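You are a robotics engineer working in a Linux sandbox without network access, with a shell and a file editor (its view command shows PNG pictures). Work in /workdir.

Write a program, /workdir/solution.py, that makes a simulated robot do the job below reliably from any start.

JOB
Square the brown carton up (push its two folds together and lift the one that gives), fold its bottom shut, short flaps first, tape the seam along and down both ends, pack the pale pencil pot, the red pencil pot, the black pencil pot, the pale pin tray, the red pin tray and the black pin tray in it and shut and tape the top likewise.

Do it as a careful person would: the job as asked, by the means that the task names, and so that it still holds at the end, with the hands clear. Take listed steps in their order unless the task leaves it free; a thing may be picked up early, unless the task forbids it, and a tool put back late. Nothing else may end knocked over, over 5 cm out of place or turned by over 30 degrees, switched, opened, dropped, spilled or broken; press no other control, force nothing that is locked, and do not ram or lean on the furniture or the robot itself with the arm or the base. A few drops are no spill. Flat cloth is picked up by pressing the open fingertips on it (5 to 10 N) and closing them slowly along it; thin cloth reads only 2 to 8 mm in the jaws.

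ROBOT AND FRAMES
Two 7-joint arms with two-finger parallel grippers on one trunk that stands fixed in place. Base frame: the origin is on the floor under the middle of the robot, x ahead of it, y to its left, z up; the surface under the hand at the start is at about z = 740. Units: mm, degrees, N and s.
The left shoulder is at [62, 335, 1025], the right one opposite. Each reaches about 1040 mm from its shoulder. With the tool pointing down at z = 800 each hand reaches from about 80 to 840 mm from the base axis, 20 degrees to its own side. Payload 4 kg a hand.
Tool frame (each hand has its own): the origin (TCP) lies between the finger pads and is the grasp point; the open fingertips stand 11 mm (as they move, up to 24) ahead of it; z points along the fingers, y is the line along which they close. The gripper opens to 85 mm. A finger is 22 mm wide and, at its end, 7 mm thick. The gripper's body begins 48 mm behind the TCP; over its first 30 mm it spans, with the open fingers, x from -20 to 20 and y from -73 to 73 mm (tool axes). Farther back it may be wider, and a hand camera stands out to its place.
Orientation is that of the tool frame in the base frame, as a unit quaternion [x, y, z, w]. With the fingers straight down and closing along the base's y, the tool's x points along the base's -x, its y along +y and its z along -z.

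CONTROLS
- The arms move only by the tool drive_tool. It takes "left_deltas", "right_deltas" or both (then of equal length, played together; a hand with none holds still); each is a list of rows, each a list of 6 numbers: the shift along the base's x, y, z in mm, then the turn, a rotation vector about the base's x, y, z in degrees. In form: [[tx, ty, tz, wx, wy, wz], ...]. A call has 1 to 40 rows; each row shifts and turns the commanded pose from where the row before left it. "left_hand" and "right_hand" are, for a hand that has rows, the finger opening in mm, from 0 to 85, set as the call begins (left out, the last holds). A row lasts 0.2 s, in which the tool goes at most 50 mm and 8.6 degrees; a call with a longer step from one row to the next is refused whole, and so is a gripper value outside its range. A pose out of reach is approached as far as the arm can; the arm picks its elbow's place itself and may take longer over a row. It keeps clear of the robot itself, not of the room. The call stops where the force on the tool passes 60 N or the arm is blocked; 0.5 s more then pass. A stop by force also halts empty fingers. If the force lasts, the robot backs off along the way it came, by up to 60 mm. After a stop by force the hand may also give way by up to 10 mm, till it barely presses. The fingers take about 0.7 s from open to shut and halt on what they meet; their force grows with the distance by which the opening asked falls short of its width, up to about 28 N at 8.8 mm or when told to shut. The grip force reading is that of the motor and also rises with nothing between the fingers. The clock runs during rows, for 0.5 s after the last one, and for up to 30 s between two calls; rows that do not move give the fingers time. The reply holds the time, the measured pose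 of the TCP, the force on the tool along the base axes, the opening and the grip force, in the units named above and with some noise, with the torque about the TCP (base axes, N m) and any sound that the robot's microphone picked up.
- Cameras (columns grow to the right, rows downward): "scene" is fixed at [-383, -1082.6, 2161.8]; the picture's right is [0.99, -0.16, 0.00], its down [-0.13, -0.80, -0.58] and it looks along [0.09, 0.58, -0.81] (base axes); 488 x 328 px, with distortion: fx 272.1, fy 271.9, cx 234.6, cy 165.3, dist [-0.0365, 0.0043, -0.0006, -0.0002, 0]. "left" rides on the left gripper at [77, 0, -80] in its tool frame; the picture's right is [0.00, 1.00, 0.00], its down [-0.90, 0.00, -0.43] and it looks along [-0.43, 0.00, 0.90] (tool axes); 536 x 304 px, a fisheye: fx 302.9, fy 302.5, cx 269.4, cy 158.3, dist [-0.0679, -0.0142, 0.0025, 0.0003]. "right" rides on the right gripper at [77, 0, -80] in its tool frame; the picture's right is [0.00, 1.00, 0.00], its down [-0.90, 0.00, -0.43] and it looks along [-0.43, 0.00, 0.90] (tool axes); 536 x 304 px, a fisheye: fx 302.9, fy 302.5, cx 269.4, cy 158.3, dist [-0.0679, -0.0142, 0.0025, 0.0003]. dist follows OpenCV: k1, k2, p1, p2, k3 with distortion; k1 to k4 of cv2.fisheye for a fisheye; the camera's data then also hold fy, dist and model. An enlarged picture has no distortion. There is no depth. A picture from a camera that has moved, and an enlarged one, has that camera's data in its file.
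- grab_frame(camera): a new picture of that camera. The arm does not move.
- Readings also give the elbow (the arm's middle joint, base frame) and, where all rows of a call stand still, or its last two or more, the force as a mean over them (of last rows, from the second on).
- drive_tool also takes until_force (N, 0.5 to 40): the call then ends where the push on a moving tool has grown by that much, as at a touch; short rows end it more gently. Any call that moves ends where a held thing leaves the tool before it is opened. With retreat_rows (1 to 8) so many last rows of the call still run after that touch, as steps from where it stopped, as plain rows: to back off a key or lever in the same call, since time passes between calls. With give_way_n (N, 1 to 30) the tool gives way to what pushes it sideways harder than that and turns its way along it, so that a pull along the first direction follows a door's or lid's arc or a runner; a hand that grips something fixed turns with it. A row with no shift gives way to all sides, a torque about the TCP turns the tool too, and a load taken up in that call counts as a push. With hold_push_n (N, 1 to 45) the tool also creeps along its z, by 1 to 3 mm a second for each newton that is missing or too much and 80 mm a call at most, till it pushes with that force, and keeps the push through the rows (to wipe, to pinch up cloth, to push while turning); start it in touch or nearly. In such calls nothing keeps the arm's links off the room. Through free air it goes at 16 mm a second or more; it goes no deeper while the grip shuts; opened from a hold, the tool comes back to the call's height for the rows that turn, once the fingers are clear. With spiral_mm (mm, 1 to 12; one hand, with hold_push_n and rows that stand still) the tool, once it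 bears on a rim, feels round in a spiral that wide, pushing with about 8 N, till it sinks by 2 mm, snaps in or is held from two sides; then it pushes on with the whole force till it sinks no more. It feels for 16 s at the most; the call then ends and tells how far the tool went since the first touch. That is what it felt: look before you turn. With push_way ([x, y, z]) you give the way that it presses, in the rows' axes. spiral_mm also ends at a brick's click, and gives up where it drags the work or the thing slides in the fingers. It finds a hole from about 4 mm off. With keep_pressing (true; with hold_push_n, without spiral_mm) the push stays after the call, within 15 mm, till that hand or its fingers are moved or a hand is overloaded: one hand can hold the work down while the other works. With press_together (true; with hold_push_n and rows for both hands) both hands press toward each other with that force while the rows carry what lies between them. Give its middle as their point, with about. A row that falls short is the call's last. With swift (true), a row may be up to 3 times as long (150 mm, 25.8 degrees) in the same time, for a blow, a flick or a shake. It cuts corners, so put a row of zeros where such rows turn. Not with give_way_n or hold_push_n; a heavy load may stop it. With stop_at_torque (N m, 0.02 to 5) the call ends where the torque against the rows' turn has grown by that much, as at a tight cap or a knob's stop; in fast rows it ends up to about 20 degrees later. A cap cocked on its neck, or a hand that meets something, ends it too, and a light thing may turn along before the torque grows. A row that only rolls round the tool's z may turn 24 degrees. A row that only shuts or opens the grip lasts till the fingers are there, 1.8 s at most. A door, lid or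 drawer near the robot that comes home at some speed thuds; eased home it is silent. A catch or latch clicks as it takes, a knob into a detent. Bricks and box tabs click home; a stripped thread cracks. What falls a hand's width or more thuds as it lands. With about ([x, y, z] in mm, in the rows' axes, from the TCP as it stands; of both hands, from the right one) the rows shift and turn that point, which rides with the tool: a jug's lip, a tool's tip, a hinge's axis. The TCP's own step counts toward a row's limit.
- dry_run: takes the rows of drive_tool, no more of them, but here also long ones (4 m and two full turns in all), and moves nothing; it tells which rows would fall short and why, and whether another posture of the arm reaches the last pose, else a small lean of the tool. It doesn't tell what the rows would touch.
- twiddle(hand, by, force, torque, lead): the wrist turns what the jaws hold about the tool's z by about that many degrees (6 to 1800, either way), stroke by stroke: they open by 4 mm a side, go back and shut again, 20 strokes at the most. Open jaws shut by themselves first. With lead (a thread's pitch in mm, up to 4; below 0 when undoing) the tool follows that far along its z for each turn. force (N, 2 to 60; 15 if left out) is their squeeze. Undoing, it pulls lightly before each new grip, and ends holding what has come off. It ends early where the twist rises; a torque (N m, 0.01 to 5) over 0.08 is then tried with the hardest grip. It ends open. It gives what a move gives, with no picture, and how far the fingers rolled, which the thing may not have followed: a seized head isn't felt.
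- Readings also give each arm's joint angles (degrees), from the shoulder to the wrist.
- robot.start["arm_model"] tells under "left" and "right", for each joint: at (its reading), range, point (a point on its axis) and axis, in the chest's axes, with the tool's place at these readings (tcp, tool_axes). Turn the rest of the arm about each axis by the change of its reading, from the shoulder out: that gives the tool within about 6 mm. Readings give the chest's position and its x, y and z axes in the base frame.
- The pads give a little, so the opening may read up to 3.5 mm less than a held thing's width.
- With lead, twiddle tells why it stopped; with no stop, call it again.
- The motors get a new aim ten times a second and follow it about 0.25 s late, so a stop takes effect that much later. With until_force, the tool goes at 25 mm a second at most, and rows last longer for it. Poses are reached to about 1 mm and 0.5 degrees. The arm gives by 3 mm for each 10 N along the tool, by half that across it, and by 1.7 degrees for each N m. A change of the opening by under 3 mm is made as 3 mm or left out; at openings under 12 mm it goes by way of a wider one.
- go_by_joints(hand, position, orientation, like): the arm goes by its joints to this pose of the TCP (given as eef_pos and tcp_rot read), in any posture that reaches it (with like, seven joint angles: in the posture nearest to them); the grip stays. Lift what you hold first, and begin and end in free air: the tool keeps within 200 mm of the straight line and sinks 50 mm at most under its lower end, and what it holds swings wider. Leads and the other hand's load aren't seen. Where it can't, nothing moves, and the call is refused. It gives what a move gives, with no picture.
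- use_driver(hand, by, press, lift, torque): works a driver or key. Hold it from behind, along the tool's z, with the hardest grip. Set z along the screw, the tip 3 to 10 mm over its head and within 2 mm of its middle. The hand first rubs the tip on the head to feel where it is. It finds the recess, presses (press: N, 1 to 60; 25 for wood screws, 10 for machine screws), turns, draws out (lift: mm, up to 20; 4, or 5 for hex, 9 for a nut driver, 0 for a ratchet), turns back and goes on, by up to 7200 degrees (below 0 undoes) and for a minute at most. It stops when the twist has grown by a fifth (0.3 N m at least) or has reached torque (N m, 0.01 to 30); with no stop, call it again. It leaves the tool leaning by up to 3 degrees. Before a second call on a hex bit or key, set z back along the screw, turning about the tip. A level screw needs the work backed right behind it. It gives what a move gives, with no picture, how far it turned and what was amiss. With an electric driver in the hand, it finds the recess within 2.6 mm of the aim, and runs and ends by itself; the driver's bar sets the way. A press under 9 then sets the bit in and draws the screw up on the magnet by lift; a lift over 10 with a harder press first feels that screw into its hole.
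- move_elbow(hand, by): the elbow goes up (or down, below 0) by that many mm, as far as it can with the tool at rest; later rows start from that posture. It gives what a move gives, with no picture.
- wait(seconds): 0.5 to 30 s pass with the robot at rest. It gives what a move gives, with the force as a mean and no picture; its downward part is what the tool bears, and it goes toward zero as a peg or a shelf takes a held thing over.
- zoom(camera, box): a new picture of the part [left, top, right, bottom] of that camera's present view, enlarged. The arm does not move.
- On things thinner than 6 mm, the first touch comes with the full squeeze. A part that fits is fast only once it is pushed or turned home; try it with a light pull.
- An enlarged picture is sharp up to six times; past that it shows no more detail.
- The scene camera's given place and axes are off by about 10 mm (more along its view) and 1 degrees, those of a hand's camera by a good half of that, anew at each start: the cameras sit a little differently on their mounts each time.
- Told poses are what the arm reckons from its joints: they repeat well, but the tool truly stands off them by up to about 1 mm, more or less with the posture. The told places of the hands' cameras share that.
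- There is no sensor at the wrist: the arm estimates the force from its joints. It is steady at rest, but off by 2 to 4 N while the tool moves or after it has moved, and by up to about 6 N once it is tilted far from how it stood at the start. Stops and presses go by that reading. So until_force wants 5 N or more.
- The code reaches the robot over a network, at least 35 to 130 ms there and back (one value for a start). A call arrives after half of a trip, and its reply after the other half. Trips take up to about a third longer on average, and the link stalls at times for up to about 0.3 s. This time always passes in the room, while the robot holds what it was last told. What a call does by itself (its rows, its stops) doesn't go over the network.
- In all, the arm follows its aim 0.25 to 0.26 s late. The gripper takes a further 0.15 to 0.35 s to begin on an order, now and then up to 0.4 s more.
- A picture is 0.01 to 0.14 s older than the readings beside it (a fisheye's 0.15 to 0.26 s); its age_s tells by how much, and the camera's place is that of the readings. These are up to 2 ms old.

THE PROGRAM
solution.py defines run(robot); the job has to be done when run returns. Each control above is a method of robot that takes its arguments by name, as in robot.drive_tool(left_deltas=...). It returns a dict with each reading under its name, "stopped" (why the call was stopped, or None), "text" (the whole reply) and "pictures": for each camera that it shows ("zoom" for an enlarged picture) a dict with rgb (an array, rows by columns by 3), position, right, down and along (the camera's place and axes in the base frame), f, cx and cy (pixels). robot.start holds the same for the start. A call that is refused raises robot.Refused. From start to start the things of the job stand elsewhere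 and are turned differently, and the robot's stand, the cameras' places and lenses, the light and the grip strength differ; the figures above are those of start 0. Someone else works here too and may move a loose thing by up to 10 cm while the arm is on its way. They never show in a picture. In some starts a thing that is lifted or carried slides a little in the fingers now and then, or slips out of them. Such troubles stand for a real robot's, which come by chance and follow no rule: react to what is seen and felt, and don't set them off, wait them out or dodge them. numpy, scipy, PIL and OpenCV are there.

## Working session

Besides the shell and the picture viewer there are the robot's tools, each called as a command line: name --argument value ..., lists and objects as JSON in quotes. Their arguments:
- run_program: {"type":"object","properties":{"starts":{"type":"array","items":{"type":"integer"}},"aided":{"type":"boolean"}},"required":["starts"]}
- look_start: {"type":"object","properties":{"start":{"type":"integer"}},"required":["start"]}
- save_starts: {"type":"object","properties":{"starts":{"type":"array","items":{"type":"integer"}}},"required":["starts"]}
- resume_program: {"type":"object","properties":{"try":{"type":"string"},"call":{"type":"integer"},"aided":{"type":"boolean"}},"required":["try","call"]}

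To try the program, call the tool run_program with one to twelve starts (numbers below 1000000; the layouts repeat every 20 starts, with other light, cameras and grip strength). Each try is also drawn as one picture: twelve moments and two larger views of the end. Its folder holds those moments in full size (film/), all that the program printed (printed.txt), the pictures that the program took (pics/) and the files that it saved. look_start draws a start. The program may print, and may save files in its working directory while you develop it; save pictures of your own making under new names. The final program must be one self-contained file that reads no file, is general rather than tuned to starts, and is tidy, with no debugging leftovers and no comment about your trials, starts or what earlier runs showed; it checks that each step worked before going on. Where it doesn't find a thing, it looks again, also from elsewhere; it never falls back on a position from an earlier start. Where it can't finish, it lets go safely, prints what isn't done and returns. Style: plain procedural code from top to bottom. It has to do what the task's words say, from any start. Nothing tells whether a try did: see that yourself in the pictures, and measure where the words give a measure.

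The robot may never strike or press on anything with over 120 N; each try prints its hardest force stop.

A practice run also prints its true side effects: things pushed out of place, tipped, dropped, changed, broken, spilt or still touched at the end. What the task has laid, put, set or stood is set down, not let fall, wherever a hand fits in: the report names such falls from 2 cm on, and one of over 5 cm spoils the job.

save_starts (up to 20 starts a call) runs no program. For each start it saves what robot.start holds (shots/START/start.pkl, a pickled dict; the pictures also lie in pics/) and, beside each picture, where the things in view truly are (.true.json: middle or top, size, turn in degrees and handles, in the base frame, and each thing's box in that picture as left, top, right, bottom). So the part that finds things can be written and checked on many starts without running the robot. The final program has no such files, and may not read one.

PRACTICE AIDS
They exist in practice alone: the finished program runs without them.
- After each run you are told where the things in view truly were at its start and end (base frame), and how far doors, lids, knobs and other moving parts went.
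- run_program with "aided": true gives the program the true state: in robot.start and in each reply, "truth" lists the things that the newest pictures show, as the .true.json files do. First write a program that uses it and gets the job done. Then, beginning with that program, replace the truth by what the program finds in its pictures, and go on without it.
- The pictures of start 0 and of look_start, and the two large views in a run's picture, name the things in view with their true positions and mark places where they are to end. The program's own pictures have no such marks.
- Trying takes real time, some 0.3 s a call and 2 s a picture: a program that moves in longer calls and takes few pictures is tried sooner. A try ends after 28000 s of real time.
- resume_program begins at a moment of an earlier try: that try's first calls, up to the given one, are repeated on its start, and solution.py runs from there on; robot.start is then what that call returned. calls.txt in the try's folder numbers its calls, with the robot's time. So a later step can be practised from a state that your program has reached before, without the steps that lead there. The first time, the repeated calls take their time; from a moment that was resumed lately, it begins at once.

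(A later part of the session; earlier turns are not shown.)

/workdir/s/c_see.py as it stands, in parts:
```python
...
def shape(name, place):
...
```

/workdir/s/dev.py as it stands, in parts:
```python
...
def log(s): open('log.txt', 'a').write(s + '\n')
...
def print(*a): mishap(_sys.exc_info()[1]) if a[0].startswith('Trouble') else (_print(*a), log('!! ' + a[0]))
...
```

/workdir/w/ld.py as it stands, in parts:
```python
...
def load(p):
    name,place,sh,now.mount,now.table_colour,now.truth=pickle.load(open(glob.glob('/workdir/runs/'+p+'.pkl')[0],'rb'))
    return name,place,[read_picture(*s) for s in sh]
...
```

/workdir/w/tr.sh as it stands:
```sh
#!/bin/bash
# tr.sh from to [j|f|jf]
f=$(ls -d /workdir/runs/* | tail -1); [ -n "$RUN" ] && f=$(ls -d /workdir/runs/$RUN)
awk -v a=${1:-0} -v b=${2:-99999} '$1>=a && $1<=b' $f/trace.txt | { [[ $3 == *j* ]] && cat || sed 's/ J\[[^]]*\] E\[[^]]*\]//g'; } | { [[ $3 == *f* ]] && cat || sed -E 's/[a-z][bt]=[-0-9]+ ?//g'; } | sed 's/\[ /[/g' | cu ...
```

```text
truly, at the start (base frame, mm): pale pencil pot middle [387.0, 217.0, 775.0], turned -5.0 degrees; brown carton inside top [384.0, -63.0, 823.0], turned -89.0 degrees; red pencil pot middle [470.0, 246.0, 775.0], turned 85.0 degrees; black pencil pot middle [470.0, 387.0, 775.0], turned 67.0 degrees; pale pin tray middle [631.0, 229.0, 757.0], turned -2.0 degrees; red pin tray middle [367.0, 352.0, 757.0], turned -110.0 degrees; black pin tray middle [411.0, 92.0, 757.0], turned -179.0 degrees; brown carton left bottom flap middle [341.0, -33.0, 748.0], turned to 0.0 degrees (shut 90.0, open 0.0); brown carton left wall middle [425.0, -32.0, 748.0], turned to 2.0 degrees (shut 90.0, open 0.0); brown carton front bottom flap middle [337.0, -64.0, 742.0], turned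 to 0.0 degrees (shut 90.0, open 0.0); brown carton left top flap middle [510.0, -30.0, 748.0], turned to 0.0 degrees (shut 90.0, open 0.0); brown carton front top flap middle [515.0, -60.0, 742.0], turned to 0.0 degrees (shut 90.0, open 0.0); brown carton back bottom flap middle [340.0, -223.0, 751.0], turned to 0.0 degrees (shut 90.0, open 0.0); brown carton back wall middle [429.0, -222.0, 751.0], turned to 178.0 degrees (shut 90.0, open 0.0); brown carton back top flap middle [518.0, -220.0, 751.0], turned to 0.0 degrees (shut 90.0, open 0.0); leaflet middle [737.0, -88.0, 873.0], turned -94.0 degrees
truly, at the end (base frame, mm): brown carton middle [524.0, -272.0, 790.0], turned -69.0 degrees; peen hammer middle [328.0, 762.0, 788.0], turned -90.0 degrees; paper label middle [546.0, 770.0, 816.0], turned -90.0 degrees; label feeder middle [599.0, 770.0, 777.0], turned -90.0 degrees; brown carton right top flap middle [472.0, -369.0, 834.0], turned to 90.0 degrees (shut 90.0, open 0.0)
truly, parts that move: brown carton left bottom flap turns from 90 (shut) to 0 (open) degrees: 0 at the start, 0 to 93.6 on the way, 89.7 at the end; brown carton left wall turns from 90 (shut) to 0 (open) degrees: 2 at the start, 2 to 133.8 on the way, 89.2 at the end; brown carton front bottom flap turns from 90 (shut) to 0 (open) degrees: 0 at the start, 0 to 90.4 on the way, 90 at the end; brown carton left top flap turns from 90 (shut) to 0 (open) degrees: 0 at the start, 0 to 93.6 on the way, 89.9 at the end; brown carton front top flap turns from 90 (shut) to 0 (open) degrees: 0 at the start, -36.5 to 90.3 on the way, 90.2 at the end; brown carton back bottom flap turns from 90 (shut) to 0 (open) degrees: 0 at the start, -3.4 to 90.3 on the way, 90 at the end; brown carton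 back wall turns from 90 (shut) to 0 (open) degrees: 178 at the start, 46.2 to 178 on the way, 90.8 at the end; brown carton back top flap turns from 90 (shut) to 0 (open) degrees: 0 at the start, -39.1 to 90.4 on the way, 90.1 at the end
288 tape_seam:1792>lay_tape:1752>carry_gun:1510>move:293>check_hold:266 the tape gun has slipped out of the fingers
791 pack:1881>shift_item:1837>move:293>check_hold:266 the red pencil pot has slipped out of the fingers
1213 pack:1881>shift_item:1837>move:293>check_hold:266 the black pin tray has slipped out of the fingers
1393 tape_seam:1792>lay_tape:1752>carry_gun:1510>move:293>check_hold:266 the tape gun has slipped out of the fingers
DONE 1680.6

start 91: the program ran to its end; ended at 2893 s after 1177 calls; force stops 0; side effects: none; picture: runs/086_start91/film.png
truly, at the start (base frame, mm): brown carton middle [414.0, -229.0, 742.0], turned -100.0 degrees; pale pencil pot middle [227.0, 113.0, 775.0], turned 98.0 degrees; brown carton inside top [372.0, -222.0, 823.0], turned -100.0 degrees; red pencil pot middle [459.0, 10.0, 775.0], turned 152.0 degrees; black pencil pot middle [535.0, 145.0, 775.0], turned 62.0 degrees; pale pin tray middle [418.0, 167.0, 757.0], turned 126.0 degrees; red pin tray middle [247.0, -26.0, 757.0], turned -104.0 degrees; black pin tray middle [574.0, -9.0, 757.0], turned -3.0 degrees; brown carton left wall middle [419.0, -199.0, 748.0], turned to 2.0 degrees (shut 90.0, open 0.0); brown carton left bottom flap middle [335.0, -185.0, 748.0], turned to 0.0 degrees (shut 90.0, open 0.0); brown carton front bottom flap middle [326.0, -214.0, 742.0], turned to 0.0 degrees (shut 90.0, open 0.0); brown carton left top flap middle [503.0, -213.0, 748.0], turned to 0.0 degrees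 (shut 90.0, open 0.0); brown carton front top flap middle [501.0, -243.0, 742.0], turned to 0.0 degrees (shut 90.0, open 0.0); brown carton back wall middle [387.0, -386.0, 751.0], turned to 178.0 degrees (shut 90.0, open 0.0); brown carton back bottom flap middle [300.0, -372.0, 751.0], turned to 0.0 degrees (shut 90.0, open 0.0); brown carton back top flap middle [475.0, -401.0, 751.0], turned to 0.0 degrees (shut 90.0, open 0.0)
truly, at the end (base frame, mm): brown carton middle [521.0, -303.0, 790.0], turned -79.0 degrees; pale pencil pot middle [380.0, -99.0, 766.0], turned -119.0 degrees; brown carton inside top [441.0, -318.0, 748.0], turned -79.0 degrees; red pencil pot middle [459.0, 10.0, 775.0], turned 152.0 degrees; black pencil pot middle [535.0, 145.0, 775.0], turned 62.0 degrees; pale pin tray middle [418.0, 167.0, 757.0], turned 126.0 degrees; red pin tray middle [247.0, -26.0, 757.0], turned -104.0 degrees; black pin tray middle [574.0, -9.0, 757.0], turned -3.0 degrees; brown carton left top flap middle [420.0, -210.0, 875.0], turned to 0.0 degrees (shut 90.0, open 0.0); brown carton back top flap middle [350.0, -338.0, 877.0], turned to -15.9 degrees (shut 90.0, open 0.0); peen hammer middle [278.0, 562.0, 788.0], turned -90.0 degrees; brown carton left wall middle [420.0, -210.0, 790.0], turned to 89.1 degrees (shut 90.0, open 0.0); paper label middle [496.0, 570.0, 816.0], turned -90.0 degrees; brown carton front top flap middle [533.0, -300.0, 877.0], turned to -17.1 degrees (shut 90.0, open 0.0); brown carton back wall middle [361.0, -336.0, 790.0], turned to 90.9 degrees (shut 90.0, open 0.0); brown carton left bottom flap middle [428.0, -249.0, 745.0], turned to 89.7 degrees (shut 90.0, open 0.0)
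truly, parts that move: brown carton left wall turns from 90 (shut) to 0 (open) degrees: 2 at the start, 2 to 133 on the way, 89.1 at the end; brown carton left bottom flap turns from 90 (shut) to 0 (open) degrees: 0 at the start, 0 to 94 on the way, 89.7 at the end; brown carton front bottom flap turns from 90 (shut) to 0 (open) degrees: 0 at the start, 0 to 90.5 on the way, 90 at the end; brown carton left top flap turns from 90 (shut) to 0 (open) degrees: 0 at the start, 0 to 0 on the way, 0 at the end; brown carton front top flap turns from 90 (shut) to 0 (open) degrees: 0 at the start, -39.9 to 2 on the way, -17.1 at the end; brown carton back wall turns from 90 (shut) to 0 (open) degrees: 178 at the start, 47 to 178 on the way, 90.9 at the end; brown carton back bottom flap turns from 90 (shut) to 0 (open) degrees: 0 at the start, -3.2 to 90.3 on the way, 90 at the end; brown carton back top flap turns from 90 (shut) to 0 (open) degrees: 0 at the start, -37.3 to 1.2 on the way, -15.9 at the end
245 tape_seam:1792>lay_tape:1752>carry_gun:1510>move:293>check_hold:266 the tape gun has slipped out of the fingers
792 pack:1881>shift_item:1837>move:293>check_hold:266 the pale pencil pot has slipped out of the fingers
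1113 pack:1882 the pale pencil pot does not get into the carton
1222 pack:1879>tip_item:1862>move:296>move:293>check_hold:266 the pale pencil pot has slipped out of the fingers
1557 pack:1882 the pale pencil pot does not get into the carton
1605 pack:1879>tip_item:1862>move:296>move:293>check_hold:266 the pale pencil pot has slipped out of the fingers
1939 pack:1882 the pale pencil pot does not get into the carton
2271 pack:1882 the pale pencil pot does not get into the carton
2589 pack:1882 the pale pencil pot does not get into the carton
2893 pack:1882 the pale pencil pot does not get into the carton
GAVE UP at 8 pack the pale pencil pot
```

```bash
cd /workdir; grep -A70 "^!! 792" runs/086_start91/log.txt | grep -v carton | uniq | cut -c1-130; echo; grep -A60 "^9 pack" runs/086_start85/log.txt | grep -v "upright carton" | uniq | cut -c1-130
```

```text
!! 792 pack:1881>shift_item:1837>move:293>check_hold:266 the pale pencil pot has slipped out of the fingers
  824 pale pencil pot [ 229.8 -204.6 -123.2] 0.82 err [ 5.8 -3.6  0.8]
  824 pale pencil pot [ 224.5 -201.9  -33.5    0.    90.     0. ] 1.00 err [ 0.5 -0.9  0.5]
  831 pale pencil pot [ 225.2 -201.6  -33.5    0.    90.     0. ] 1.00 err [ 1.2 -0.6  0.5]
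  864 pale pencil pot [ 380.9 -100.1  -33.5    0.    90.     0. ] 1.00 err [ 1.9  0.9 -0.5]
  874 pale pencil pot [ 379.2 -101.1  -33.4    0.    90.    -0. ] 1.00 err [ 0.2 -0.1 -0.4]
  901 pale pencil pot [381.6 -99.4 -33.1   0.   90.    0. ] 1.00 err [ 1.6  0.6 -0.1]
  906 pale pencil pot [ 380.8 -100.3  -32.9    0.    90.    -0. ] 1.00 err [ 0.8 -0.3  0.1]
  931 pale pencil pot [381.1 -99.3 -33.    0.   90.   -0. ] 1.00 err [ 2.1  0.7 -0. ]
  935 pale pencil pot [ 380.5 -100.7  -32.9    0.    90.    -0. ] 1.00 err [ 1.5 -0.7  0.1]
  960 pale pencil pot [381.6 -97.7 -33.2   0.   90.   -0. ] 1.00 err [ 1.6  1.3 -0.2]
  965 pale pencil pot [380.9 -99.2 -32.9   0.   90.   -0. ] 1.00 err [ 0.9 -0.2  0.1]
  990 pale pencil pot [381.2 -98.5 -33.1  -0.   90.   -0. ] 1.00 err [ 2.2  0.5 -0.1]
  994 pale pencil pot [380.6 -99.2 -32.9   0.   90.   -0. ] 1.00 err [ 1.6 -0.2  0.1]
  1019 pale pencil pot [381.1 -98.3 -33.1  -0.   90.   -0. ] 1.00 err [ 2.1  0.7 -0.1]
  1024 pale pencil pot [380.2 -99.1 -32.9   0.   90.   -0. ] 1.00 err [ 1.2 -0.1  0.1]
  1049 pale pencil pot [ 380.  -100.   -32.8   -0.    90.    -0. ] 1.00 err [ 2.  -0.   0.2]
  1056 pale pencil pot [ 378.5 -100.7  -33.     0.    90.    -0. ] 1.00 err [ 0.5 -0.7 -0. ]
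  1084 pale pencil pot [382.6 -97.8 -33.1  -0.   90.   -0. ] 1.00 err [ 1.6  1.2 -0.1]
  1088 pale pencil pot [381.8 -99.  -33.    0.   90.   -0. ] 1.00 err [0.8 0.  0. ]
  1113 pale pencil pot [ 380.3 -100.   -32.5   -0.    90.    -0. ] 1.00 err [2.3 1.  0.5]
  1146 pale pencil pot [ 378.5 -101.2  -32.7    0.    90.    -0. ] 1.00 err [ 0.5 -0.2  0.3]
  1174 pale pencil pot [ 380.3 -100.5  -32.7   -0.    90.    -0. ] 1.00 err [1.3 0.5 0.3]
  1181 pale pencil pot [ 378.6 -101.6  -32.6    0.    90.    -0. ] 1.00 err [-0.4 -0.6  0.4]
  1207 pale pencil pot [381.  -99.2 -32.3  -0.   90.   -0. ] 1.00 err [ 2.   0.8 -0.3]
  1212 pale pencil pot [ 379.9 -100.2  -32.2    0.    90.    -0. ] 1.00 err [ 0.9 -0.2 -0.2]
!! 1222 pack:1879>tip_item:1862>move:296>move:293>check_hold:266 the pale pencil pot has slipped out of the fingers
  1264 pale pencil pot [377.9 -86.7 148.1] 0.69 err [-3.1  3.3  0.1]
  1264 pale pencil pot [382.2 -89.4 -31.5  -0.   90.   -0. ] 1.00 err [1.2 0.6 0.5]
  1269 pale pencil pot [382.  -90.5 -31.4  -0.   90.    0. ] 1.00 err [ 1.  -0.5  0.6]
  1293 pale pencil pot [379.6 -98.7 -31.2  -0.   90.   -0. ] 1.00 err [ 1.6  1.3 -0.2]
  1298 pale pencil pot [ 378.7 -100.1  -31.3   -0.    90.     0. ] 1.00 err [ 0.7 -0.1 -0.3]
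  1323 pale pencil pot [380.7 -99.9 -31.4  -0.   90.   -0. ] 1.00 err [ 1.7  1.1 -0.4]
  1331 pale pencil pot [ 379.6 -100.8  -31.3    0.    90.     0. ] 1.00 err [ 0.6  0.2 -0.3]
  1358 pale pencil pot [381.3 -98.8 -31.3  -0.   90.   -0. ] 1.00 err [ 2.3  1.2 -0.3]
  1363 pale pencil pot [380.5 -99.8 -31.2  -0.   90.   -0. ] 1.00 err [ 1.5  0.2 -0.2]
  1388 pale pencil pot [380.1 -99.7 -31.2  -0.   90.   -0. ] 1.00 err [ 2.1  1.3 -0.2]
  1395 pale pencil pot [ 379.  -100.8  -31.3   -0.    90.    -0. ] 1.00 err [ 1.   0.2 -0.3]
  1423 pale pencil pot [380.9 -99.1 -31.3  -0.   90.   -0. ] 1.00 err [ 1.9  0.9 -0.3]
  1428 pale pencil pot [ 380.1 -100.1  -31.2   -0.    90.    -0. ] 1.00 err [ 1.1 -0.1 -0.2]
  1453 pale pencil pot [ 380.1 -100.5  -31.    -0.    90.    -0. ] 1.00 err [ 1.1  0.5 -0. ]
  1461 pale pencil pot [ 378.6 -101.4  -31.2   -0.    90.    -0. ] 1.00 err [-0.4 -0.4 -0.2]
  1488 pale pencil pot [ 381.1 -100.   -30.9   -0.    90.    -0. ] 1.00 err [1.1 1.  0.1]
  1495 pale pencil pot [ 379.7 -100.9  -31.    -0.    90.    -0. ] 1.00 err [-0.3  0.1  0. ]

9 pack the red pencil pot t 1428.5
  1442 red pencil pot [407.5 315.8  32.8] 1.00 err [-1.5 -1.2  0.8]
  1443 red pencil pot [407.5 315.5  32.7] 1.00 err [-1.5 -1.5  0.7]
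!! 1452 pack:1881>shift_item:1836>take:1375 the fingers missed the red pencil pot
  1481 red pencil pot [407.5 231.7 -57.8] 1.00 err [-0.5 -0.3  0.2]
  1494 red pencil pot [406.5 232.9 -58.1] 1.00 err [-1.5  0.9 -0.1]
  1496 red pencil pot [406.4 233.3 -58.5] 1.00 err [-1.6  1.3 -0.5]
  INJECT red pencil pot row 17 of 26 at [ 432.  -44. 1019.]
!! 1509 pack:1881>shift_item:1837>move:293>check_hold:266 the red pencil pot has slipped out of the fingers
  1562 red pencil pot [559.9 -67.4 165.6] 0.82 err [-9.1  3.6  0.6]
  1562 red pencil pot [568.5 -69.8 165.9  -0.   90.   -0. ] 1.00 err [-0.5  1.2  0.9]
  1576 red pencil pot [564.3 -69.4 165.4  -0.   90.    0. ] 1.00 err [-4.7  1.6  0.4]
  1611 red pencil pot [379.  -20.8 -89.8] 1.00 
  1625 red pencil pot [381.1 -20.4 -89.8] 1.00 
  1626 red pencil pot [380.1 -21.  -89.7] 1.00 
  1643 red pencil pot [380.1 -20.  -89.6   0.  180.    0.1] 1.00 err [-0.9  1.   0.4]
  1677 red pencil pot [399.1 -20.3 -89.6  -0.  180.    0. ] 1.00 err [-1.9  0.7  0.4]
  1691 red pencil pot [400.  -19.3 -89.4  -0.  180.    0.1] 1.00 err [-1.   1.7  0.6]
  1724 red pencil pot [398.6 -20.5 -89.2  -0.  180.    0. ] 1.00 err [-2.4  0.5 -0.2]
  1738 red pencil pot [399.7 -19.5 -89.   -0.  180.    0.1] 1.00 err [-1.3  1.5  0. ]
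  1771 red pencil pot [399.7 -19.8 -88.7  -0.  180.   -0. ] 1.00 err [-1.3  0.2  0.3]
  1784 red pencil pot [400.5 -18.7 -88.5  -0.  180.    0. ] 1.00 err [-0.5  1.3  0.5]
  1818 red pencil pot [398.8 -19.9 -88.7  -0.  180.   -0. ] 1.00 
  1831 red pencil pot [400.2 -19.  -88.2  -0.  180.    0.1] 1.00 
  1864 red pencil pot [398.6 -19.9 -88.6  -0.  180.   -0. ] 1.00 
  1878 red pencil pot [399.3 -18.7 -88.3  -0.  180.    0. ] 1.00 
  1912 red pencil pot [398.7 -20.8 -88.4  -0.  180.   -0. ] 1.00 
  1926 red pencil pot [399.6 -20.  -88.1  -0.  180.    0. ] 1.00 
  1959 red pencil pot [399.4 -20.1 -88.5  -0.  180.   -0. ] 1.00 err [-1.6  0.9 -0.5]
!! 1959 pack:1882 the red pencil pot does not get into the carton
  1995 red pencil pot [400.3 -19.3 -88.2  -0.  180.    0. ] 1.00 err [-0.7  1.7 -0.2]
  2028 red pencil pot [399.1 -19.5 -88.2  -0.  180.   -0.1] 1.00 
  2042 red pencil pot [399.6 -18.5 -87.8  -0.  180.    0. ] 1.00 
  2076 red pencil pot [398.8 -19.6 -88.1  -0.  180.   -0.1] 1.00 err [-2.2  0.4 -0.1]
  2090 red pencil pot [400.1 -18.5 -87.8  -0.  180.    0. ] 1.00 err [-0.9  1.5  0.2]
  2124 red pencil pot [398.9 -19.6 -87.8  -0.  180.   -0.1] 1.00 
  2138 red pencil pot [400.2 -18.8 -87.9  -0.  180.    0. ] 1.00 
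  2172 red pencil pot [398.7 -19.7 -87.7  -0.  180.   -0.1] 1.00 err [-2.3  0.3  0.3]
  2186 red pencil pot [399.6 -18.4 -87.7  -0.  180.    0. ] 1.00 err [-1.4  1.6  0.3]
  2219 red pencil pot [399.4 -20.8 -87.5  -0.  180.   -0.1] 1.00 err [-1.6  0.2 -0.5]
  2234 red pencil pot [400.8 -19.9 -87.1  -0.  180.    0. ] 1.00 err [-0.2  1.1 -0.1]
```

```bash
cd /workdir; RUN=086_start91 w/tr.sh 815 990 | grep -E "tip_item|take|shift_item" | sed -E 's/\|lw=[0-9]+ \[[^]]*\] y-?[0-9]+ t[0-9]+//; s/STOP.*/STOP/' | cut -c1-150; echo;  RUN=086_start85 w/tr.sh 1530 1700 | grep -E "tip_item|take|shift_item" | sed -E 's/\|lw=[0-9]+ \[[^]]*\] y-?[0-9]+ t[0-9]+//; s/STOP.*/STOP/' | cut -c1-150
```

```text
836.7 tip_item:8 L[227 -198 780] F[0 1 0] g85 
839.1 take:3 L[227 -198 781] F[0 0 0] g70 
842.0 tip_item:10 L[382 -96 890] F[-1 1 0] g70  [379 -100 875] y-124 t90
847.5 tip_item:11 L[382 -97 781] F[-1 0 1] g70 R[341 -700 1100] F[-1 0 1] g85  [379 -101 766] y-123 t90 STOP
849.8 tip_item:13 L[382 -97 781] F[-1 -1 0] g85 
852.0 tip_item:14 L[384 -94 890] F[0 -2 -1] g85 
879.6 tip_item:8 R[380 -102 781] F[0 0 0] g70 
882.1 take:3 R[380 -102 782] F[-1 0 0] g52 
883.9 tip_item:10 R[380 -100 892] F[0 -1 0] g52  [379 -100 876] y-123 t90
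889.2 tip_item:11 L[340 701 1100] F[0 -1 1] g85 R[380 -100 781] F[-1 -1 2] g52  [379 -100 766] y-123 t90 STOP
891.6 tip_item:13 R[380 -100 781] F[-1 0 2] g70 
893.8 tip_item:14 R[381 -100 891] F[-1 0 1] g70 
911.5 tip_item:8 R[380 -101 781] F[-1 -2 0] g70 
914.1 take:3 R[380 -101 781] F[-2 -2 0] g52 
915.9 tip_item:10 R[379 -100 891] F[-2 2 -2] g52  [379 -100 876] y-123 t90
921.2 tip_item:11 L[340 701 1100] F[0 0 0] g85 R[380 -100 781] F[-1 0 0] g52  [379 -100 766] y-123 t90 STOP
923.6 tip_item:13 R[380 -100 781] F[0 1 -1] g70 
925.8 tip_item:14 R[380 -100 891] F[0 0 0] g70 
941.0 tip_item:8 R[381 -100 781] F[1 0 0] g70 
943.5 take:3 R[381 -100 782] F[-1 0 -1] g52 
945.3 tip_item:10 R[381 -99 892] F[0 0 0] g52  [380 -98 876] y-123 t90
950.6 tip_item:11 L[340 701 1100] F[1 0 0] g85 R[381 -99 782] F[-1 1 1] g52  [380 -99 766] y-123 t90 STOP
953.2 tip_item:13 R[381 -99 782] F[-1 1 0] g70 
955.4 tip_item:14 R[381 -100 892] F[-1 -2 0] g70 
970.5 tip_item:8 R[382 -100 781] F[-1 0 1] g70 
973.1 take:3 R[382 -100 781] F[-1 0 1] g52 
974.9 tip_item:10 R[382 -101 892] F[-1 1 0] g52  [379 -99 876] y-123 t90
980.2 tip_item:11 L[340 701 1100] F[0 0 0] g85 R[382 -101 781] F[-1 0 1] g52  [379 -99 766] y-123 t90 STOP
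982.6 tip_item:13 R[382 -101 782] F[-1 0 0] g70 
984.8 tip_item:14 R[380 -100 891] F[-1 0 -1] g70 

1582.5 tip_item:8 L[554 -68 776] F[-1 -1 4] g70 
1585.1 take:3 L[554 -67 776] F[-2 -1 3] g52 
1591.2 tip_item:10 L[380 -11 894] F[0 0 0] g52  [381 -21 880] y0 t180
1596.4 tip_item:11 L[380 -12 790] F[-2 0 1] g52 R[340 -701 1100] F[1 2 2] g85  [380 -22 775] y0 t180 STOP
1598.8 tip_item:13 L[380 -10 790] F[-1 0 1] g70 |
1601.0 tip_item:14 L[380 -8 896] F[0 0 0] g70 |
1626.2 shift_item:13 R[386 3 867] F[1 2 1] g24 |
1628.8 shift_item:16 L[340 700 1100] F[0 -1 1] g85 R[385 3 834] F[2 1 2] g24  STOP
1648.1 tip_item:8 R[380 -20 790] F[1 0 1] g70 
1650.7 take:3 R[380 -20 791] F[1 0 1] g52 
1652.4 tip_item:10 R[400 -20 901] F[2 1 2] g52  [401 -21 885] y0 t180
1657.9 tip_item:11 L[340 700 1100] F[-1 -2 1] g85 R[400 -20 791] F[2 0 1] g52  [401 -21 775] y0 t180 STOP
1660.3 tip_item:13 R[400 -20 791] F[3 0 0] g70 
1662.4 tip_item:14 R[400 -20 900] F[0 1 0] g70 
1696.4 tip_item:8 R[400 -20 790] F[0 0 1] g70 
1699.0 take:3 R[400 -20 791] F[1 0 2] g52 
```

```bash
cd /workdir/runs; for s in "80 1221" "83 1468" "84 1120" "86 922" "86 1032" "88 892" "89 752"; do set -- $s; echo "== $1"; grep -B1 -A22 "^!! $2 " 086_start$1/log.txt | grep -v "upright carton" | uniq | cut -c1-110 | head -15; done
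```

```text
== 80
  INJECT black pin tray row 22 of 34 at [ 484. -224.  983.]
!! 1221 pack:1881>shift_item:1837>move:293>check_hold:266 the black pin tray has slipped out of the fingers
  1258 black pin tray [ 487.6 -214.7    8.9] 0.38 err [ 28.6 214.3  -1.1]
  1258 black pin tray [ 351.8 -299.8 -172.9   -0.    90.     0. ] 0.26 err [-107.2  129.2   -2.9]
  1258 black pin tray [ 484.4 -210.9    8.4   90.     0.     0. ] 0.39 err [ 25.4 218.1  -1.6]
  1266 black pin tray [ 212.2 -117.7  -89.7] 0.56 err [-246.8  311.3   80.3]
  1266 black pin tray [ 222.5 -165.7   -8.9   -0.    90.     0. ] 0.41 err [-236.5  263.3  -18.9]
  1266 black pin tray [ 221.  -113.8  -89.8   90.     0.    -0. ] 0.52 err [-238.   315.2   80.2]
  1266 black pin tray [ 212.2 -117.7  -89.7] 0.56 err [-246.8  311.3   80.3]
  1282 black pin tray [211.7  78.2 -90. ] 0.93 err [-247.3  507.2   80. ]
  1295 black pin tray [198.1 128.2 -89.7] 0.85 err [-260.9  557.2   80.3]
  1299 black pin tray [194.7 130.3 -89.7] 0.78 err [-264.3  559.3   80.3]
  1301 black pin tray [189.3 165.3 -89.7] 1.00 err [-269.7  594.3   80.3]
!! 1301 pack:1881>shift_item:1830 the black pin tray is no longer under the hand
  1338 black pin tray [192.6 172.2 -89.8] 0.78 err [-266.4  601.2   80.2]
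== 83
  INJECT black pin tray row 25 of 32 at [ 456. -262.  987.]
!! 1468 pack:1881>shift_item:1837>move:293>check_hold:266 the black pin tray has slipped out of the fingers
  1501 black pin tray [ 365.1 -169.6 -168.4] 0.23 err [-35.9 137.4  79.6]
  1501 black pin tray [ 360.5 -186.6  -79.6    0.    90.    -0. ] 0.26 err [-40.5 120.4 -11.6]
  1501 black pin tray [ 363.1 -170.6 -168.6   90.     0.    -0. ] 0.27 err [-37.9 136.4  79.4]
  1510 black pin tray [ 361.6 -179.5 -173.5] 0.24 err [-39.4 127.5  74.5]
  1510 black pin tray [ 360.5 -192.6  -76.     0.    90.    -0. ] 0.26 err [-40.5 114.4  -8. ]
  1510 black pin tray [ 427.5 -166.  -169.1   90.     0.     0. ] 0.27 err [ 26.5 141.   78.9]
  1526 black pin tray [ 471.6 -245.9  -32.8] 0.19 err [70.6 61.1 35.2]
  1526 black pin tray [ 532.1 -593.  -130.3    0.    90.    -0. ] 0.28 err [ 131.1 -286.   -62.3]
  1526 black pin tray [170.9  15.8 -90.1  90.    0.   -0. ] 0.90 err [-230.1  322.8  -22.1]
  1545 black pin tray [163.8 -11.9 -90.   90.    0.   -0. ] 0.93 err [-237.2  295.1  -22. ]
  1548 black pin tray [162.  -39.8 -89.9  90.    0.   -0. ] 0.93 err [-239.   267.2  -21.9]
  1551 black pin tray [160.9 -68.1 -89.9  90.    0.   -0. ] 0.93 err [-240.1  238.9  -21.9]
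  1554 black pin tray [160.4 -99.1 -89.9  90.    0.   -0. ] 0.93 err [-240.6  207.9  -21.9]
== 84
  INJECT black pin tray row 27 of 33 at [ 365. -294.  985.]
!! 1120 pack:1881>shift_item:1837>move:293>check_hold:266 the black pin tray has slipped out of the fingers
  1156 black pin tray [ 426.  -205.7  178.8] 0.26 err [84.  97.3 30.8]
  1156 black pin tray [ 431.4 -221.4   90.7    0.    90.     0. ] 0.24 err [ 89.4  81.6 -57.3]
  1156 black pin tray [ 424.4 -206.3  179.5   90.    -0.     0. ] 0.28 err [82.4 96.7 31.5]
  1163 black pin tray [ 213.7 -194.2   90. ] 0.44 err [-128.3  108.8  -58. ]
  1163 black pin tray [ 222.6 -183.2 -178.6    0.    90.    -0. ] 0.30 err [-119.4  119.8   33.4]
  1163 black pin tray [ 222.9 -194.9   90.3   90.     0.    -0. ] 0.48 err [-119.1  108.1  -57.7]
  1180 black pin tray [211.9  56.9  89.7] 0.95 err [-130.1  359.9  -58.3]
  1192 black pin tray [199.3 101.9  90. ] 0.89 err [-142.7  404.9  -58. ]
  1198 black pin tray [196.5 104.9  90. ] 0.81 err [-145.5  407.9  -58. ]
  1199 black pin tray [192.  123.1  90. ] 0.89 err [-150.   426.1  -58. ]
!! 1199 pack:1881>shift_item:1830 the black pin tray is no longer under the hand
  1236 black pin tray [194.9 125.4  90. ] 0.81 err [-147.1  428.4  -58. ]
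  1238 black pin tray [191.5 143.5  90.2] 0.93 err [-150.5  446.5  -57.8]
== 86
  INJECT black pencil pot row 21 of 35 at [ 482. -121. 1018.]
!! 922 pack:1881>shift_item:1837>move:293>check_hold:266 the black pencil pot has slipped out of the fingers h
  964 black pencil pot [ 354.8  -66.7 -109.1] 0.03 err [166.8 -32.7  22.9]
  964 black pencil pot [ 354.9  -53.8 -158.1    0.    90.     0. ] 0.02 err [166.9 -19.8 -26.1]
  964 black pencil pot [ 354.8  -66.7 -109.1] 0.03 err [166.8 -32.7  22.9]
  971 black pencil pot [ 722.8  105.2 -132.5] 0.46 err [534.8 139.2  -0.5]
  971 black pencil pot [745.6 128.6 -43.    0.   90.    0. ] 0.51 err [557.6 162.6  -1. ]
  987 black pencil pot [ 725.4  104.7 -132.4] 0.17 err [537.4 138.7  -0.4]
  987 black pencil pot [744.7 127.6 -45.1   0.   90.    0. ] 0.54 err [556.7 161.6  -3.1]
  1005 black pencil pot [738.9 133.2 -43.6] 0.58 err [550.9 167.2  -1.6]
  1005 black pencil pot [745.7 126.8 -43.9  -0.   90.   -0. ] 0.54 err [557.7 160.8  -1.9]
  1005 black pencil pot [738.9 133.2 -43.6] 0.58 err [550.9 167.2  -1.6]
!! The black pencil pot is not on the table; it is taken to have fallen into the carton
11 pack the pale pin tray t 1004.7
  1017 pale pin tray [428.5  89.2  42.4] 1.00 err [0.5 1.2 0.4]
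== 86
  INJECT pale pin tray row 12 of 20 at [464. -36. 981.]
!! 1032 pack:1881>shift_item:1837>move:293>check_hold:266 the pale pin tray has slipped out of the fingers
  1078 pale pin tray [ 463.7 -120.2  -15.2] 0.65 err [ 5.7  1.8 -0.2]
  1078 pale pin tray [ 445.8 -115.7  -15.     0.    90.     0. ] 0.59 err [-12.2   6.3   0. ]
  1078 pale pin tray [ 462.7 -109.3   -6.2   90.    -0.     0. ] 0.52 err [ 4.7 12.7  8.8]
  1078 pale pin tray [ 463.7 -120.2  -15.2] 0.65 err [ 5.7  1.8 -0.2]
  1086 pale pin tray [ 464.4 -120.8  -15.9] 0.78 err [ 6.4  1.2 -0.9]
  1086 pale pin tray [ 449.9 -115.9  -16.4   -0.    90.     0. ] 0.63 err [-8.1  6.1 -1.4]
  1086 pale pin tray [ 462.8 -110.1  -11.6   90.    -0.     0. ] 0.44 err [ 4.8 11.9  3.4]
  1086 pale pin tray [ 464.4 -120.8  -15.9] 0.78 err [ 6.4  1.2 -0.9]
  1103 pale pin tray [ 472.8 -101.3   33.8] 0.24 err [14.8 20.7 48.8]
  1103 pale pin tray [ 453.1 -114.    41.9   -0.    90.    -0. ] 0.53 err [-4.9  8.  56.9]
  1103 pale pin tray [ 461.8 -106.6   34.4   90.    -0.     0. ] 0.31 err [ 3.8 15.4 49.4]
  1103 pale pin tray [ 453.1 -114.    41.9   -0.    90.    -0. ] 0.53 err [-4.9  8.  56.9]
  1124 pale pin tray [ 465.  -119.6  -14. ] 0.83 err [7.  2.4 1. ]
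== 88
  INJECT red pencil pot row 14 of 20 at [ 532. -218. 1019.]
!! 892 pack:1881>shift_item:1837>move:293>check_hold:266 the red pencil pot has slipped out of the fingers
  933 red pencil pot [ 573.9 -196.1  -77.1] 0.56 err [-1.1  7.9  0.9]
  933 red pencil pot [ 575.8 -204.6  -76.9    0.    90.    -0. ] 0.78 err [ 0.8 -0.6  1.1]
  942 red pencil pot [ 464.4   34.2 -134.3] 0.39 err [-110.6  238.2   33.7]
  942 red pencil pot [ 471.    40.7 -134.2   -0.    90.    -0. ] 0.67 err [-104.   244.7   33.8]
  964 red pencil pot [ 510.2 -245.6   13.5] 0.60 err [-64.8 -41.6   1.5]
  964 red pencil pot [ 575.8 -204.6  -77.2    0.    90.     0. ] 0.97 err [ 0.8 -0.6  0.8]
  985 red pencil pot [ 574.5 -204.4  -76.7   -0.    90.     0. ] 1.00 err [-0.5 -0.4  1.3]
!! 988 pack:1879>tip_item:1860>descend:315 something is in the way of the fingers
!! 1023 pack:1879>tip_item:1858>come_near:1355>travel:372>travel:367>move:308 the right hand did not get where
!! 1056 pack:1879>tip_item:1858>come_near:1355>travel:372>travel:367>move:308 the right hand did not get where
  1093 red pencil pot [ 574.6 -204.7  -77.     0.    90.     0. ] 1.00 err [-0.4 -0.7  1. ]
== 89
  INJECT red pencil pot row 13 of 23 at [482. -11. 988.]
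!! 752 pack:1881>shift_item:1837>move:293>check_hold:266 the red pencil pot has slipped out of the fingers
  790 red pencil pot [360.1  43.2 168. ] 0.36 err [36.1 -5.8  0. ]
  790 red pencil pot [361.9  41.1 168.5  -0.   90.   -0. ] 0.40 err [37.9 -7.9  0.5]
  797 red pencil pot [332.6  47.  169.4] 1.00 err [ 8.6 -2.   1.4]
  810 red pencil pot [322.3  48.9 168. ] 0.91 err [-1.7 -0.1  0. ]
  812 red pencil pot [315.   50.4 168. ] 0.81 err [-9.   1.4  0. ]
!! 820 pack:1881>shift_item:1836>take:1375 the fingers missed the red pencil pot
  866 red pencil pot [333.3  52.5 168.6] 0.85 err [ 7.3 -2.5  0.6]
  874 red pencil pot [324.1  55.1 167.9] 1.00 err [-1.9  0.1 -0.1]
  876 red pencil pot [316.8  56.7 167.8] 0.88 err [-9.2  1.7 -0.2]
!! 884 pack:1881>shift_item:1836>take:1375 the fingers missed the red pencil pot
  939 red pencil pot [317.6  61.8 166.4] 0.97 err [-9.4  1.8 -0.6]
  940 red pencil pot [317.4  61.6 167.4] 0.98 err [-9.6  1.6  0.4]
!! 948 pack:1881>shift_item:1836>take:1375 the fingers missed the red pencil pot
```

```bash
cd /workdir/runs; grep -B1 -A200 "^!! 1520 " 086_start87/log.txt | grep -v "upright carton" | uniq | cut -c1-100 | awk 'NR<22 || NR>150' | head -60; echo; grep -B6 -A100 "^!! 164 " 086_start85/log.txt | uniq | cut -c1-150 | awk 'NR<26' ; RUN=086_start85 ../w/tr.sh 150 175 | cut -c1-150
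```

```text
  INJECT tape gun row 24 of 31 at [ 585. -598.  957.]
!! 1520 tape_seam:1792>lay_tape:1752>carry_gun:1510>move:293>check_hold:266 the tape gun has slipped
  1593 tape gun [ 513.7 -502.7  -18.7] 0.28 err [  12.7   11.3 -174.7]
  1593 tape gun [ 527.1 -503.4   -3.2  180.     0.     0. ] 0.15 err [  26.1   10.6 -159.2]
  1593 tape gun [ 525.6 -519.   156.8   90.2   -5.     5. ] 0.47 err [24.6 -5.   0.8]
  1593 tape gun [ 524.6 -517.6  156.   -89.   -16.   -16. ] 0.34 err [23.6 -3.6  0. ]
  1593 tape gun [ 525.6 -519.   156.8   90.2   -5.     5. ] 0.47 err [24.6 -5.   0.8]
  1613 tape gun [ 516.4 -517.9  -24.7] 0.27 err [ 15.4  -3.9 179.3]
  1613 tape gun [ 520.9 -499.7   -4.6  180.     0.     0. ] 0.13 err [  19.9   14.3 -160.6]
  1613 tape gun [ 514.7 -519.7  155.9   90.    -5.     5. ] 0.54 err [13.7 -5.7 -0.1]
  1613 tape gun [ 464.3 -499.1  -17.9  -89.   -16.   -16. ] 0.43 err [ -36.7   14.9 -173.9]
  1613 tape gun [ 514.7 -519.7  155.9   90.    -5.     5. ] 0.54 err [13.7 -5.7 -0.1]
  1637 tape gun [ 518.6 -511.7  -35.6] 0.21 err [ 17.6   2.3 168.4]
  1637 tape gun [ 488.4 -549.   -41.8  180.     0.     0. ] 0.20 err [-12.6 -35.  162.2]
  1637 tape gun [ 529.4 -555.   144.8   90.    -5.     5. ] 0.39 err [ 28.4 -41.  -11.2]
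  1637 tape gun [ 454.6 -485.5  -33.6  -88.9  -16.   -16. ] 0.33 err [-46.4  28.5 170.4]
  1637 tape gun [ 529.4 -555.   144.8   90.    -5.     5. ] 0.39 err [ 28.4 -41.  -11.2]
  1663 tape gun [ 496.6 -514.   153.8] 0.40 err [-4.4  0.  -2.2]
  1663 tape gun [ 508.2 -554.5  -26.3  180.    -0.    -0. ] 0.36 err [  7.2 -40.5 177.7]
  1663 tape gun [ 517.1 -515.6  157.5   90.    -5.     5. ] 0.51 err [16.1 -1.6  1.5]
  1663 tape gun [ 472.4 -503.5  -19.2  -89.   -16.   -16. ] 0.45 err [ -28.6   10.5 -175.2]
  2587 tape gun [ 515.8 -507.1  154.3  180.    -0.     0. ] 0.19 err [14.8  6.9 -1.7]
  2587 tape gun [ 520.2 -525.1  154.6   90.    -5.     5. ] 0.50 err [ 19.2 -11.1  -1.4]
  2587 tape gun [ 521.8 -524.1  153.6  -89.   -16.   -16. ] 0.45 err [ 20.8 -10.1  -2.4]
  2587 tape gun [ 520.2 -525.1  154.6   90.    -5.     5. ] 0.50 err [ 19.2 -11.1  -1.4]
  2609 tape gun [ 523.2 -521.9  -25.1] 0.29 err [ 22.2  -7.9 178.9]
  2609 tape gun [ 522.9 -502.8  -16.1  180.     0.    -0. ] 0.17 err [  21.9   11.2 -172.1]
  2609 tape gun [ 517.4 -512.6  158.5   90.    -5.     5. ] 0.45 err [16.4  1.4  2.5]
  2609 tape gun [ 510.2 -513.6  160.   -89.   -16.   -16. ] 0.42 err [9.2 0.4 4. ]
  2609 tape gun [ 517.4 -512.6  158.5   90.    -5.     5. ] 0.45 err [16.4  1.4  2.5]
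  2638 tape gun [ 518.9 -511.3  -35.4] 0.23 err [ 17.9   2.7 168.6]
  2638 tape gun [ 483.4 -555.1  -44.8  180.    -0.    -0. ] 0.22 err [-17.6 -41.1 159.2]
  2638 tape gun [ 508.7 -536.4  148.7   90.    -5.     5. ] 0.37 err [  7.7 -22.4  -7.3]
  2638 tape gun [ 509.1 -521.1  -32.   -89.   -16.   -15.9] 0.33 err [  8.1  -7.1 172. ]
  2638 tape gun [ 508.7 -536.4  148.7   90.    -5.     5. ] 0.37 err [  7.7 -22.4  -7.3]
  2664 tape gun [ 488.1 -521.   149.4] 0.35 err [-12.9  -7.   -6.6]
  2664 tape gun [ 537.2 -509.2  148.5  180.    -0.    -0. ] 0.25 err [36.2  4.8 -7.5]
  2664 tape gun [ 514.1 -521.7  154.5   90.    -5.     5. ] 0.61 err [13.1 -7.7 -1.5]
  2664 tape gun [ 472.4 -503.2  -18.3  -89.   -16.   -16. ] 0.44 err [ -28.6   10.8 -174.3]
  2664 tape gun [ 514.1 -521.7  154.5   90.    -5.     5. ] 0.61 err [13.1 -7.7 -1.5]
  2690 tape gun [ 519.1 -513.4  160.    89.9   -5.     5. ] 0.83 err [18.1  0.6  4. ]
  2697 tape gun [ 539.4 -518.7  160.4   89.8   -5.     5. ] 0.93 err [38.4 -4.7  4.4]
  2702 tape gun [ 529.8 -516.3  160.5   89.8   -5.     5. ] 0.91 err [28.8 -2.3  4.5]
  2734 tape gun [ 576.6 -587.8  -42. ] 0.34 err [ -0.4  -2.8 -23. ]
  2734 tape gun [ 577.4 -585.2  -19.2  180.    -0.    -0. ] 0.81 err [ 0.4 -0.2 -0.2]
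  2734 tape gun [ 591.2 -630.3  -46.5   90.    -5.     5. ] 0.11 err [ 14.2 -45.3 -27.5]
  2734 tape gun [ 547.8 -559.4  -57.6  -89.   -16.   -16. ] 0.30 err [-29.2  25.6 -38.6]
  2734 tape gun [ 577.4 -585.2  -19.2  180.    -0.    -0. ] 0.81 err [ 0.4 -0.2 -0.2]
  2753 tape gun [ 575.4 -584.   -19.8  179.9   -0.     0. ] 0.79 err [-1.6  1.  -0.8]
  2755 tape gun [ 575.4 -584.2  -19.9  179.7   -0.     0.3] 0.95 err [-1.6  0.8 -0.9]
  2769 tape gun [ 577.2 -623.9   14.7  179.8   -0.     0.1] 0.99 err [-2.8 -0.9 -0.3]
  2776 tape gun [ 581.8 -622.9   14.7  179.8   -0.     0.1] 0.91 err [ 1.8  0.1 -0.3]
  2819 tape gun [ 572.5 -589.9   15.8] 0.97 err [0.5 1.1 0.8]
  2834 tape gun [ 572.7 -590.5   15.9] 0.93 err [0.7 0.5 0.9]
  2837 tape gun [ 573.1 -589.9   16.4] 0.88 err [1.1 1.1 1.4]
  2842 height [  86  -74  122  111 -132   -7 -139] 921.32 

  147 lying carton [ 399 -168  -90   15   -1    1  -17   -1   -1    0    0   -1] 0.98 err [-2.6 -0.  -1.3] bb=0 lb=0 rb=0 fb=0 bt=0 rt=0 lt=0 lw=76
  156 carry  10.70 F [-1.6 10.5  2. ] [  0.2 -11.2   4.6]
  158 carry  11.36 F [-2.5 11.9 -1.1] [ -0.8 -11.1  -1.8]
  160 carry  9.77 F [-2.3 10.4 -0.4] [-0.9 -9.4 -0.3]
  161 carry  8.57 F [-0.8  8.3  1. ] [ 0.5 -9.1  0.5]
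  164 carry  -0.11 F [-1.7  0.4 -0.3] [-1.9  0.3  3. ]
!! 164 stand_bottom_up:1611>carry:1603 the carton is not fast between the hands
  202 lying carton [ 523 -232  -79   14   -4    2  -15   -8   -1    0    0   -1] 0.59 err [72.1 14.2 -1. ] bb=0 rb=0 lb=0 bt=0 lt=0 rt=0 lw=76
  202 inverted carton [ 421 -339  -81   -1    2    4    5    0    0    0    0    0] 0.60 err [-29.6 -92.   47.5] bb=0 rb=0 lb=0 bt=0 lt=0 rt=0 lw=76
  202 lying carton [ 523 -232  -79   14   -4    2  -15   -8   -1    0    0   -1] 0.59 err [72.1 14.2 -1. ] bb=0 rb=0 lb=0 bt=0 lt=0 rt=0 lw=76
  202 inverted carton [ 421 -339  -81   -1    2    4    5    0    0    0    0    0] 0.60 err [-29.6 -92.   47.5] bb=0 rb=0 lb=0 bt=0 lt=0 rt=0 lw=76
  219 lying carton [ 523 -232  -80   15   -2    0  -14   -7   -1    0    0   -1] 0.58 err [72.7 14.1 -1.1] bb=0 rb=0 lb=0 bt=0 rt=0 lt=0 lw=76
  219 inverted carton [ 402 -246  -81    1   -8    0   11   -9    0    2    2    0] 0.39 err [-48.8   0.2  47.5] bb=0 rb=0 lb=0 bt=0 rt=0 lt=0 lw=76
  219 lying carton [ 523 -232  -80   15   -2    0  -14   -7   -1    0    0   -1] 0.58 err [72.7 14.1 -1.1] bb=0 rb=0 lb=0 bt=0 rt=0 lt=0 lw=76
  256 lying carton [ 545 -228  -77   15   -5    3  -10    0   -1    0    0   -1] 0.63 err [94.8 18.8 -1.2] bb=0 rb=0 lb=0 bt=0 rt=0 lw=76
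  256 inverted carton [ 490 -227  -80    1    7   -7  -13   22   -4   -3    0   -4] 0.53 err [39.1 19.9 47.5] bb=0 rb=0 lb=0 bt=0 rt=0 lw=76
  256 lying carton [ 545 -228  -77   15   -5    3  -10    0   -1    0    0   -1] 0.63 err [94.8 18.8 -1.2] bb=0 rb=0 lb=0 bt=0 rt=0 lw=76
  283 lying carton [ 525 -234  -81   14   -2   -1  -15   -5    0   -2    0   -1] 0.57 err [74.6 12.8 -1. ] bb=0 lb=0 bt=0 rt=0 lt=0 lw=76
  283 inverted carton [ 497 -251  -80    1    3   -5  -21   -5   -2   -4    0   -1] 0.33 err [46.1 -4.9 47.5] bb=0 lb=0 bt=0 rt=0 lt=0 lw=76
  283 lying carton [ 525 -234  -81   14   -2   -1  -15   -5    0   -2    0   -1] 0.57 err [74.6 12.8 -1. ] bb=0 lb=0 bt=0 rt=0 lt=0 lw=76
!! 283 look_again:1945>look_for:1342 the lying carton is not to be found
  317 lying carton [ 525 -232  -79   14   -3    2  -14   -5   -1    0    0   -1] 0.55 err [75.  14.1 -1. ] bb=0 rb=0 lb=0 bt=0 rt=0 lt=0 lw=76
  317 inverted carton [ 426 -338  -81   -1    2    4    2    0    0    0    0    0] 0.64 err [-24.5 -91.3  47.5] bb=0 rb=0 lb=0 bt=0 rt=0 lt=0 lw=76
  317 lying carton [ 525 -232  -79   14   -3    2  -14   -5   -1    0    0   -1] 0.55 err [75.  14.1 -1. ] bb=0 rb=0 lb=0 bt=0 rt=0 lt=0 lw=76
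  317 inverted carton [ 426 -338  -81   -1    2    4    2    0    0    0    0    0] 0.64 err [-24.5 -91.3  47.5] bb=0 rb=0 lb=0 bt=0 rt=0 lt=0 lw=76
153.7 carry:12 L[397 -8 846] F[-1 -1 1] g66 R[400 -326 846] F[-1 -1 2] g66 |lw=76 [402 -148 742] y-90 t0
156.5 carry:16 L[398 -34 845] F[-2 10 2] g68 R[401 -300 846] F[0 -11 5] g68 |lw=90 [405 -167 742] y-91 t0
158.3 carry:21 L[398 -34 944] F[-2 12 -1] g66 R[401 -300 943] F[-1 -11 -2] g67 |lw=91 [406 -167 840] y-91 t1
159.7 carry:21 L[408 -59 943] F[-2 10 0] g66 R[418 -325 944] F[-1 -9 0] g67 |lw=91 [393 -192 842] y-90 t15
161.0 carry:21 L[417 -84 941] F[-1 8 1] g66 R[435 -350 942] F[0 -9 0] g67 |lw=91 [380 -220 849] y-89 t30
163.2 carry:21 L[425 -110 937] F[-1 0 0] g66 R[450 -376 936] F[-2 0 1] g66 |lw=85 [444 -234 754] y-84 t5 STOP stopped in row 4 (left hand): the held t
164.0 carry:21 L[426 -115 938] F[-2 0 0] g66 R[448 -369 938] F[-2 0 3] g66 |lw=85 [448 -227 742] y-81 t0
165.7 withdraw:9 L[425 -115 978] F[-1 -2 0] g66 |lw=85 [448 -227 742] y-81 t0
167.5 withdraw:10 L[425 -115 1090] F[-1 -2 1] g66 |[448 -227 742] y-81 t0
169.2 withdraw:9 R[449 -369 978] F[-1 0 -1] g66 |lw=76 [448 -227 742] y-81 t0
171.0 withdraw:10 R[448 -369 1090] F[0 2 0] g66 |lw=76 [448 -227 742] y-81 t0
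171.8 stand_by:4 R[448 -369 1090] F[0 2 0] g66 |lw=76 [448 -227 742] y-81 t0
```

```bash
cd /workdir/w; cat > sh.py <<'E'
# sh.py out.png run:time:name ... : the saved views whose log line has that time (last of that name)
import sys,glob,re,cv2,numpy as np
def vfile(run,t,k=-1):
    L=[l for l in open(f'/workdir/runs/{run}/log.txt')]
    return L
ims=[]
for a in sys.argv[1:]:
    f=sorted(glob.glob('/workdir/runs/'+a+'*.png'))[0]; im=cv2.imread(f)[:,:1072]
    ims.append(np.hstack([im,np.zeros((304,1072-im.shape[1],3),np.uint8)]))
cv2.imwrite('/workdir/w/o.png',np.vstack(ims))
E
cat > vv.py <<'E'
# vv.py run name : list saved views
import sys,glob,pickle,numpy as np
for f in sorted(glob.glob(f'/workdir/runs/{sys.argv[1]}/v*{sys.argv[2]}*.png'))[int(sys.argv[3]):int(sys.argv[4])]:
    p=f[:f.rindex('/')+5]+'.pkl'; n,pl,sh,*_=pickle.load(open(p,'rb')); print(p[-8:-4],len(sh),np.round(pl[:6]).astype(int),end=' | ')
print()
E
python3 vv.py 086_start85 lying 0 8;  python3 vv.py 086_start87 tape_gun 10 36
```

```text
v008 2 [ 402 -167  -89   14   -2    1] | v010 2 [ 399 -168  -90   15   -1    1] | v011 2 [ 523 -232  -79   14   -4    2] | v013 2 [ 523 -232  -79   14   -4    2] | v014 4 [ 523 -232  -80   15   -2    0] | v016 4 [ 523 -232  -80   15   -2    0] | v017 8 [ 545 -228  -77   15   -5    3] | v019 8 [ 545 -228  -77   15   -5    3] | 
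v085 1 [ 554 -545    9] | v087 2 [ 514 -503  -19] | v088 2 [ 527 -503   -3  180    0    0] | v089 2 [ 526 -519  157   90   -5    5] | v090 2 [ 525 -518  156  -89  -16  -16] | v091 2 [ 516 -518  -25] | v092 2 [ 521 -500   -5  180    0    0] | v093 2 [ 515 -520  156   90   -5    5] | v094 2 [ 464 -499  -18  -89  -16  -16] | v095 8 [ 519 -512  -36] | v096 8 [ 488 -549  -42  180    0    0] | v097 8 [ 529 -555  145   90   -5    5] | v098 8 [ 455 -486  -34  -89  -16  -16] | v099 2 [ 497 -514  154] | v100 2 [ 508 -554  -26  180    0    0] | v101 2 [ 517 -516  157   90   -5    5] | v102 2 [ 472 -503  -19  -89  -16  -16] | v104 2 [ 525 -525  -26] | v105 2 [ 517 -512  153  180    0    0] | v106 2 [ 525 -514  159   90   -5    5] | v107 2 [ 469 -503  -19  -89  -16  -16] | v108 2 [ 505 -508  158] | v109 2 [ 510 -500  158  180    0    0] | v110 2 [ 516 -516  157   90   -5    5] | v111 2 [ 509 -515  158  -89  -16  -16] | v112 8 [ 515 -515  -27] | 
```

```bash
cd /workdir/w; python3 sh.py 086_start85/v011 086_start87/v089 086_start87/v093
```

```text
(no output)
```

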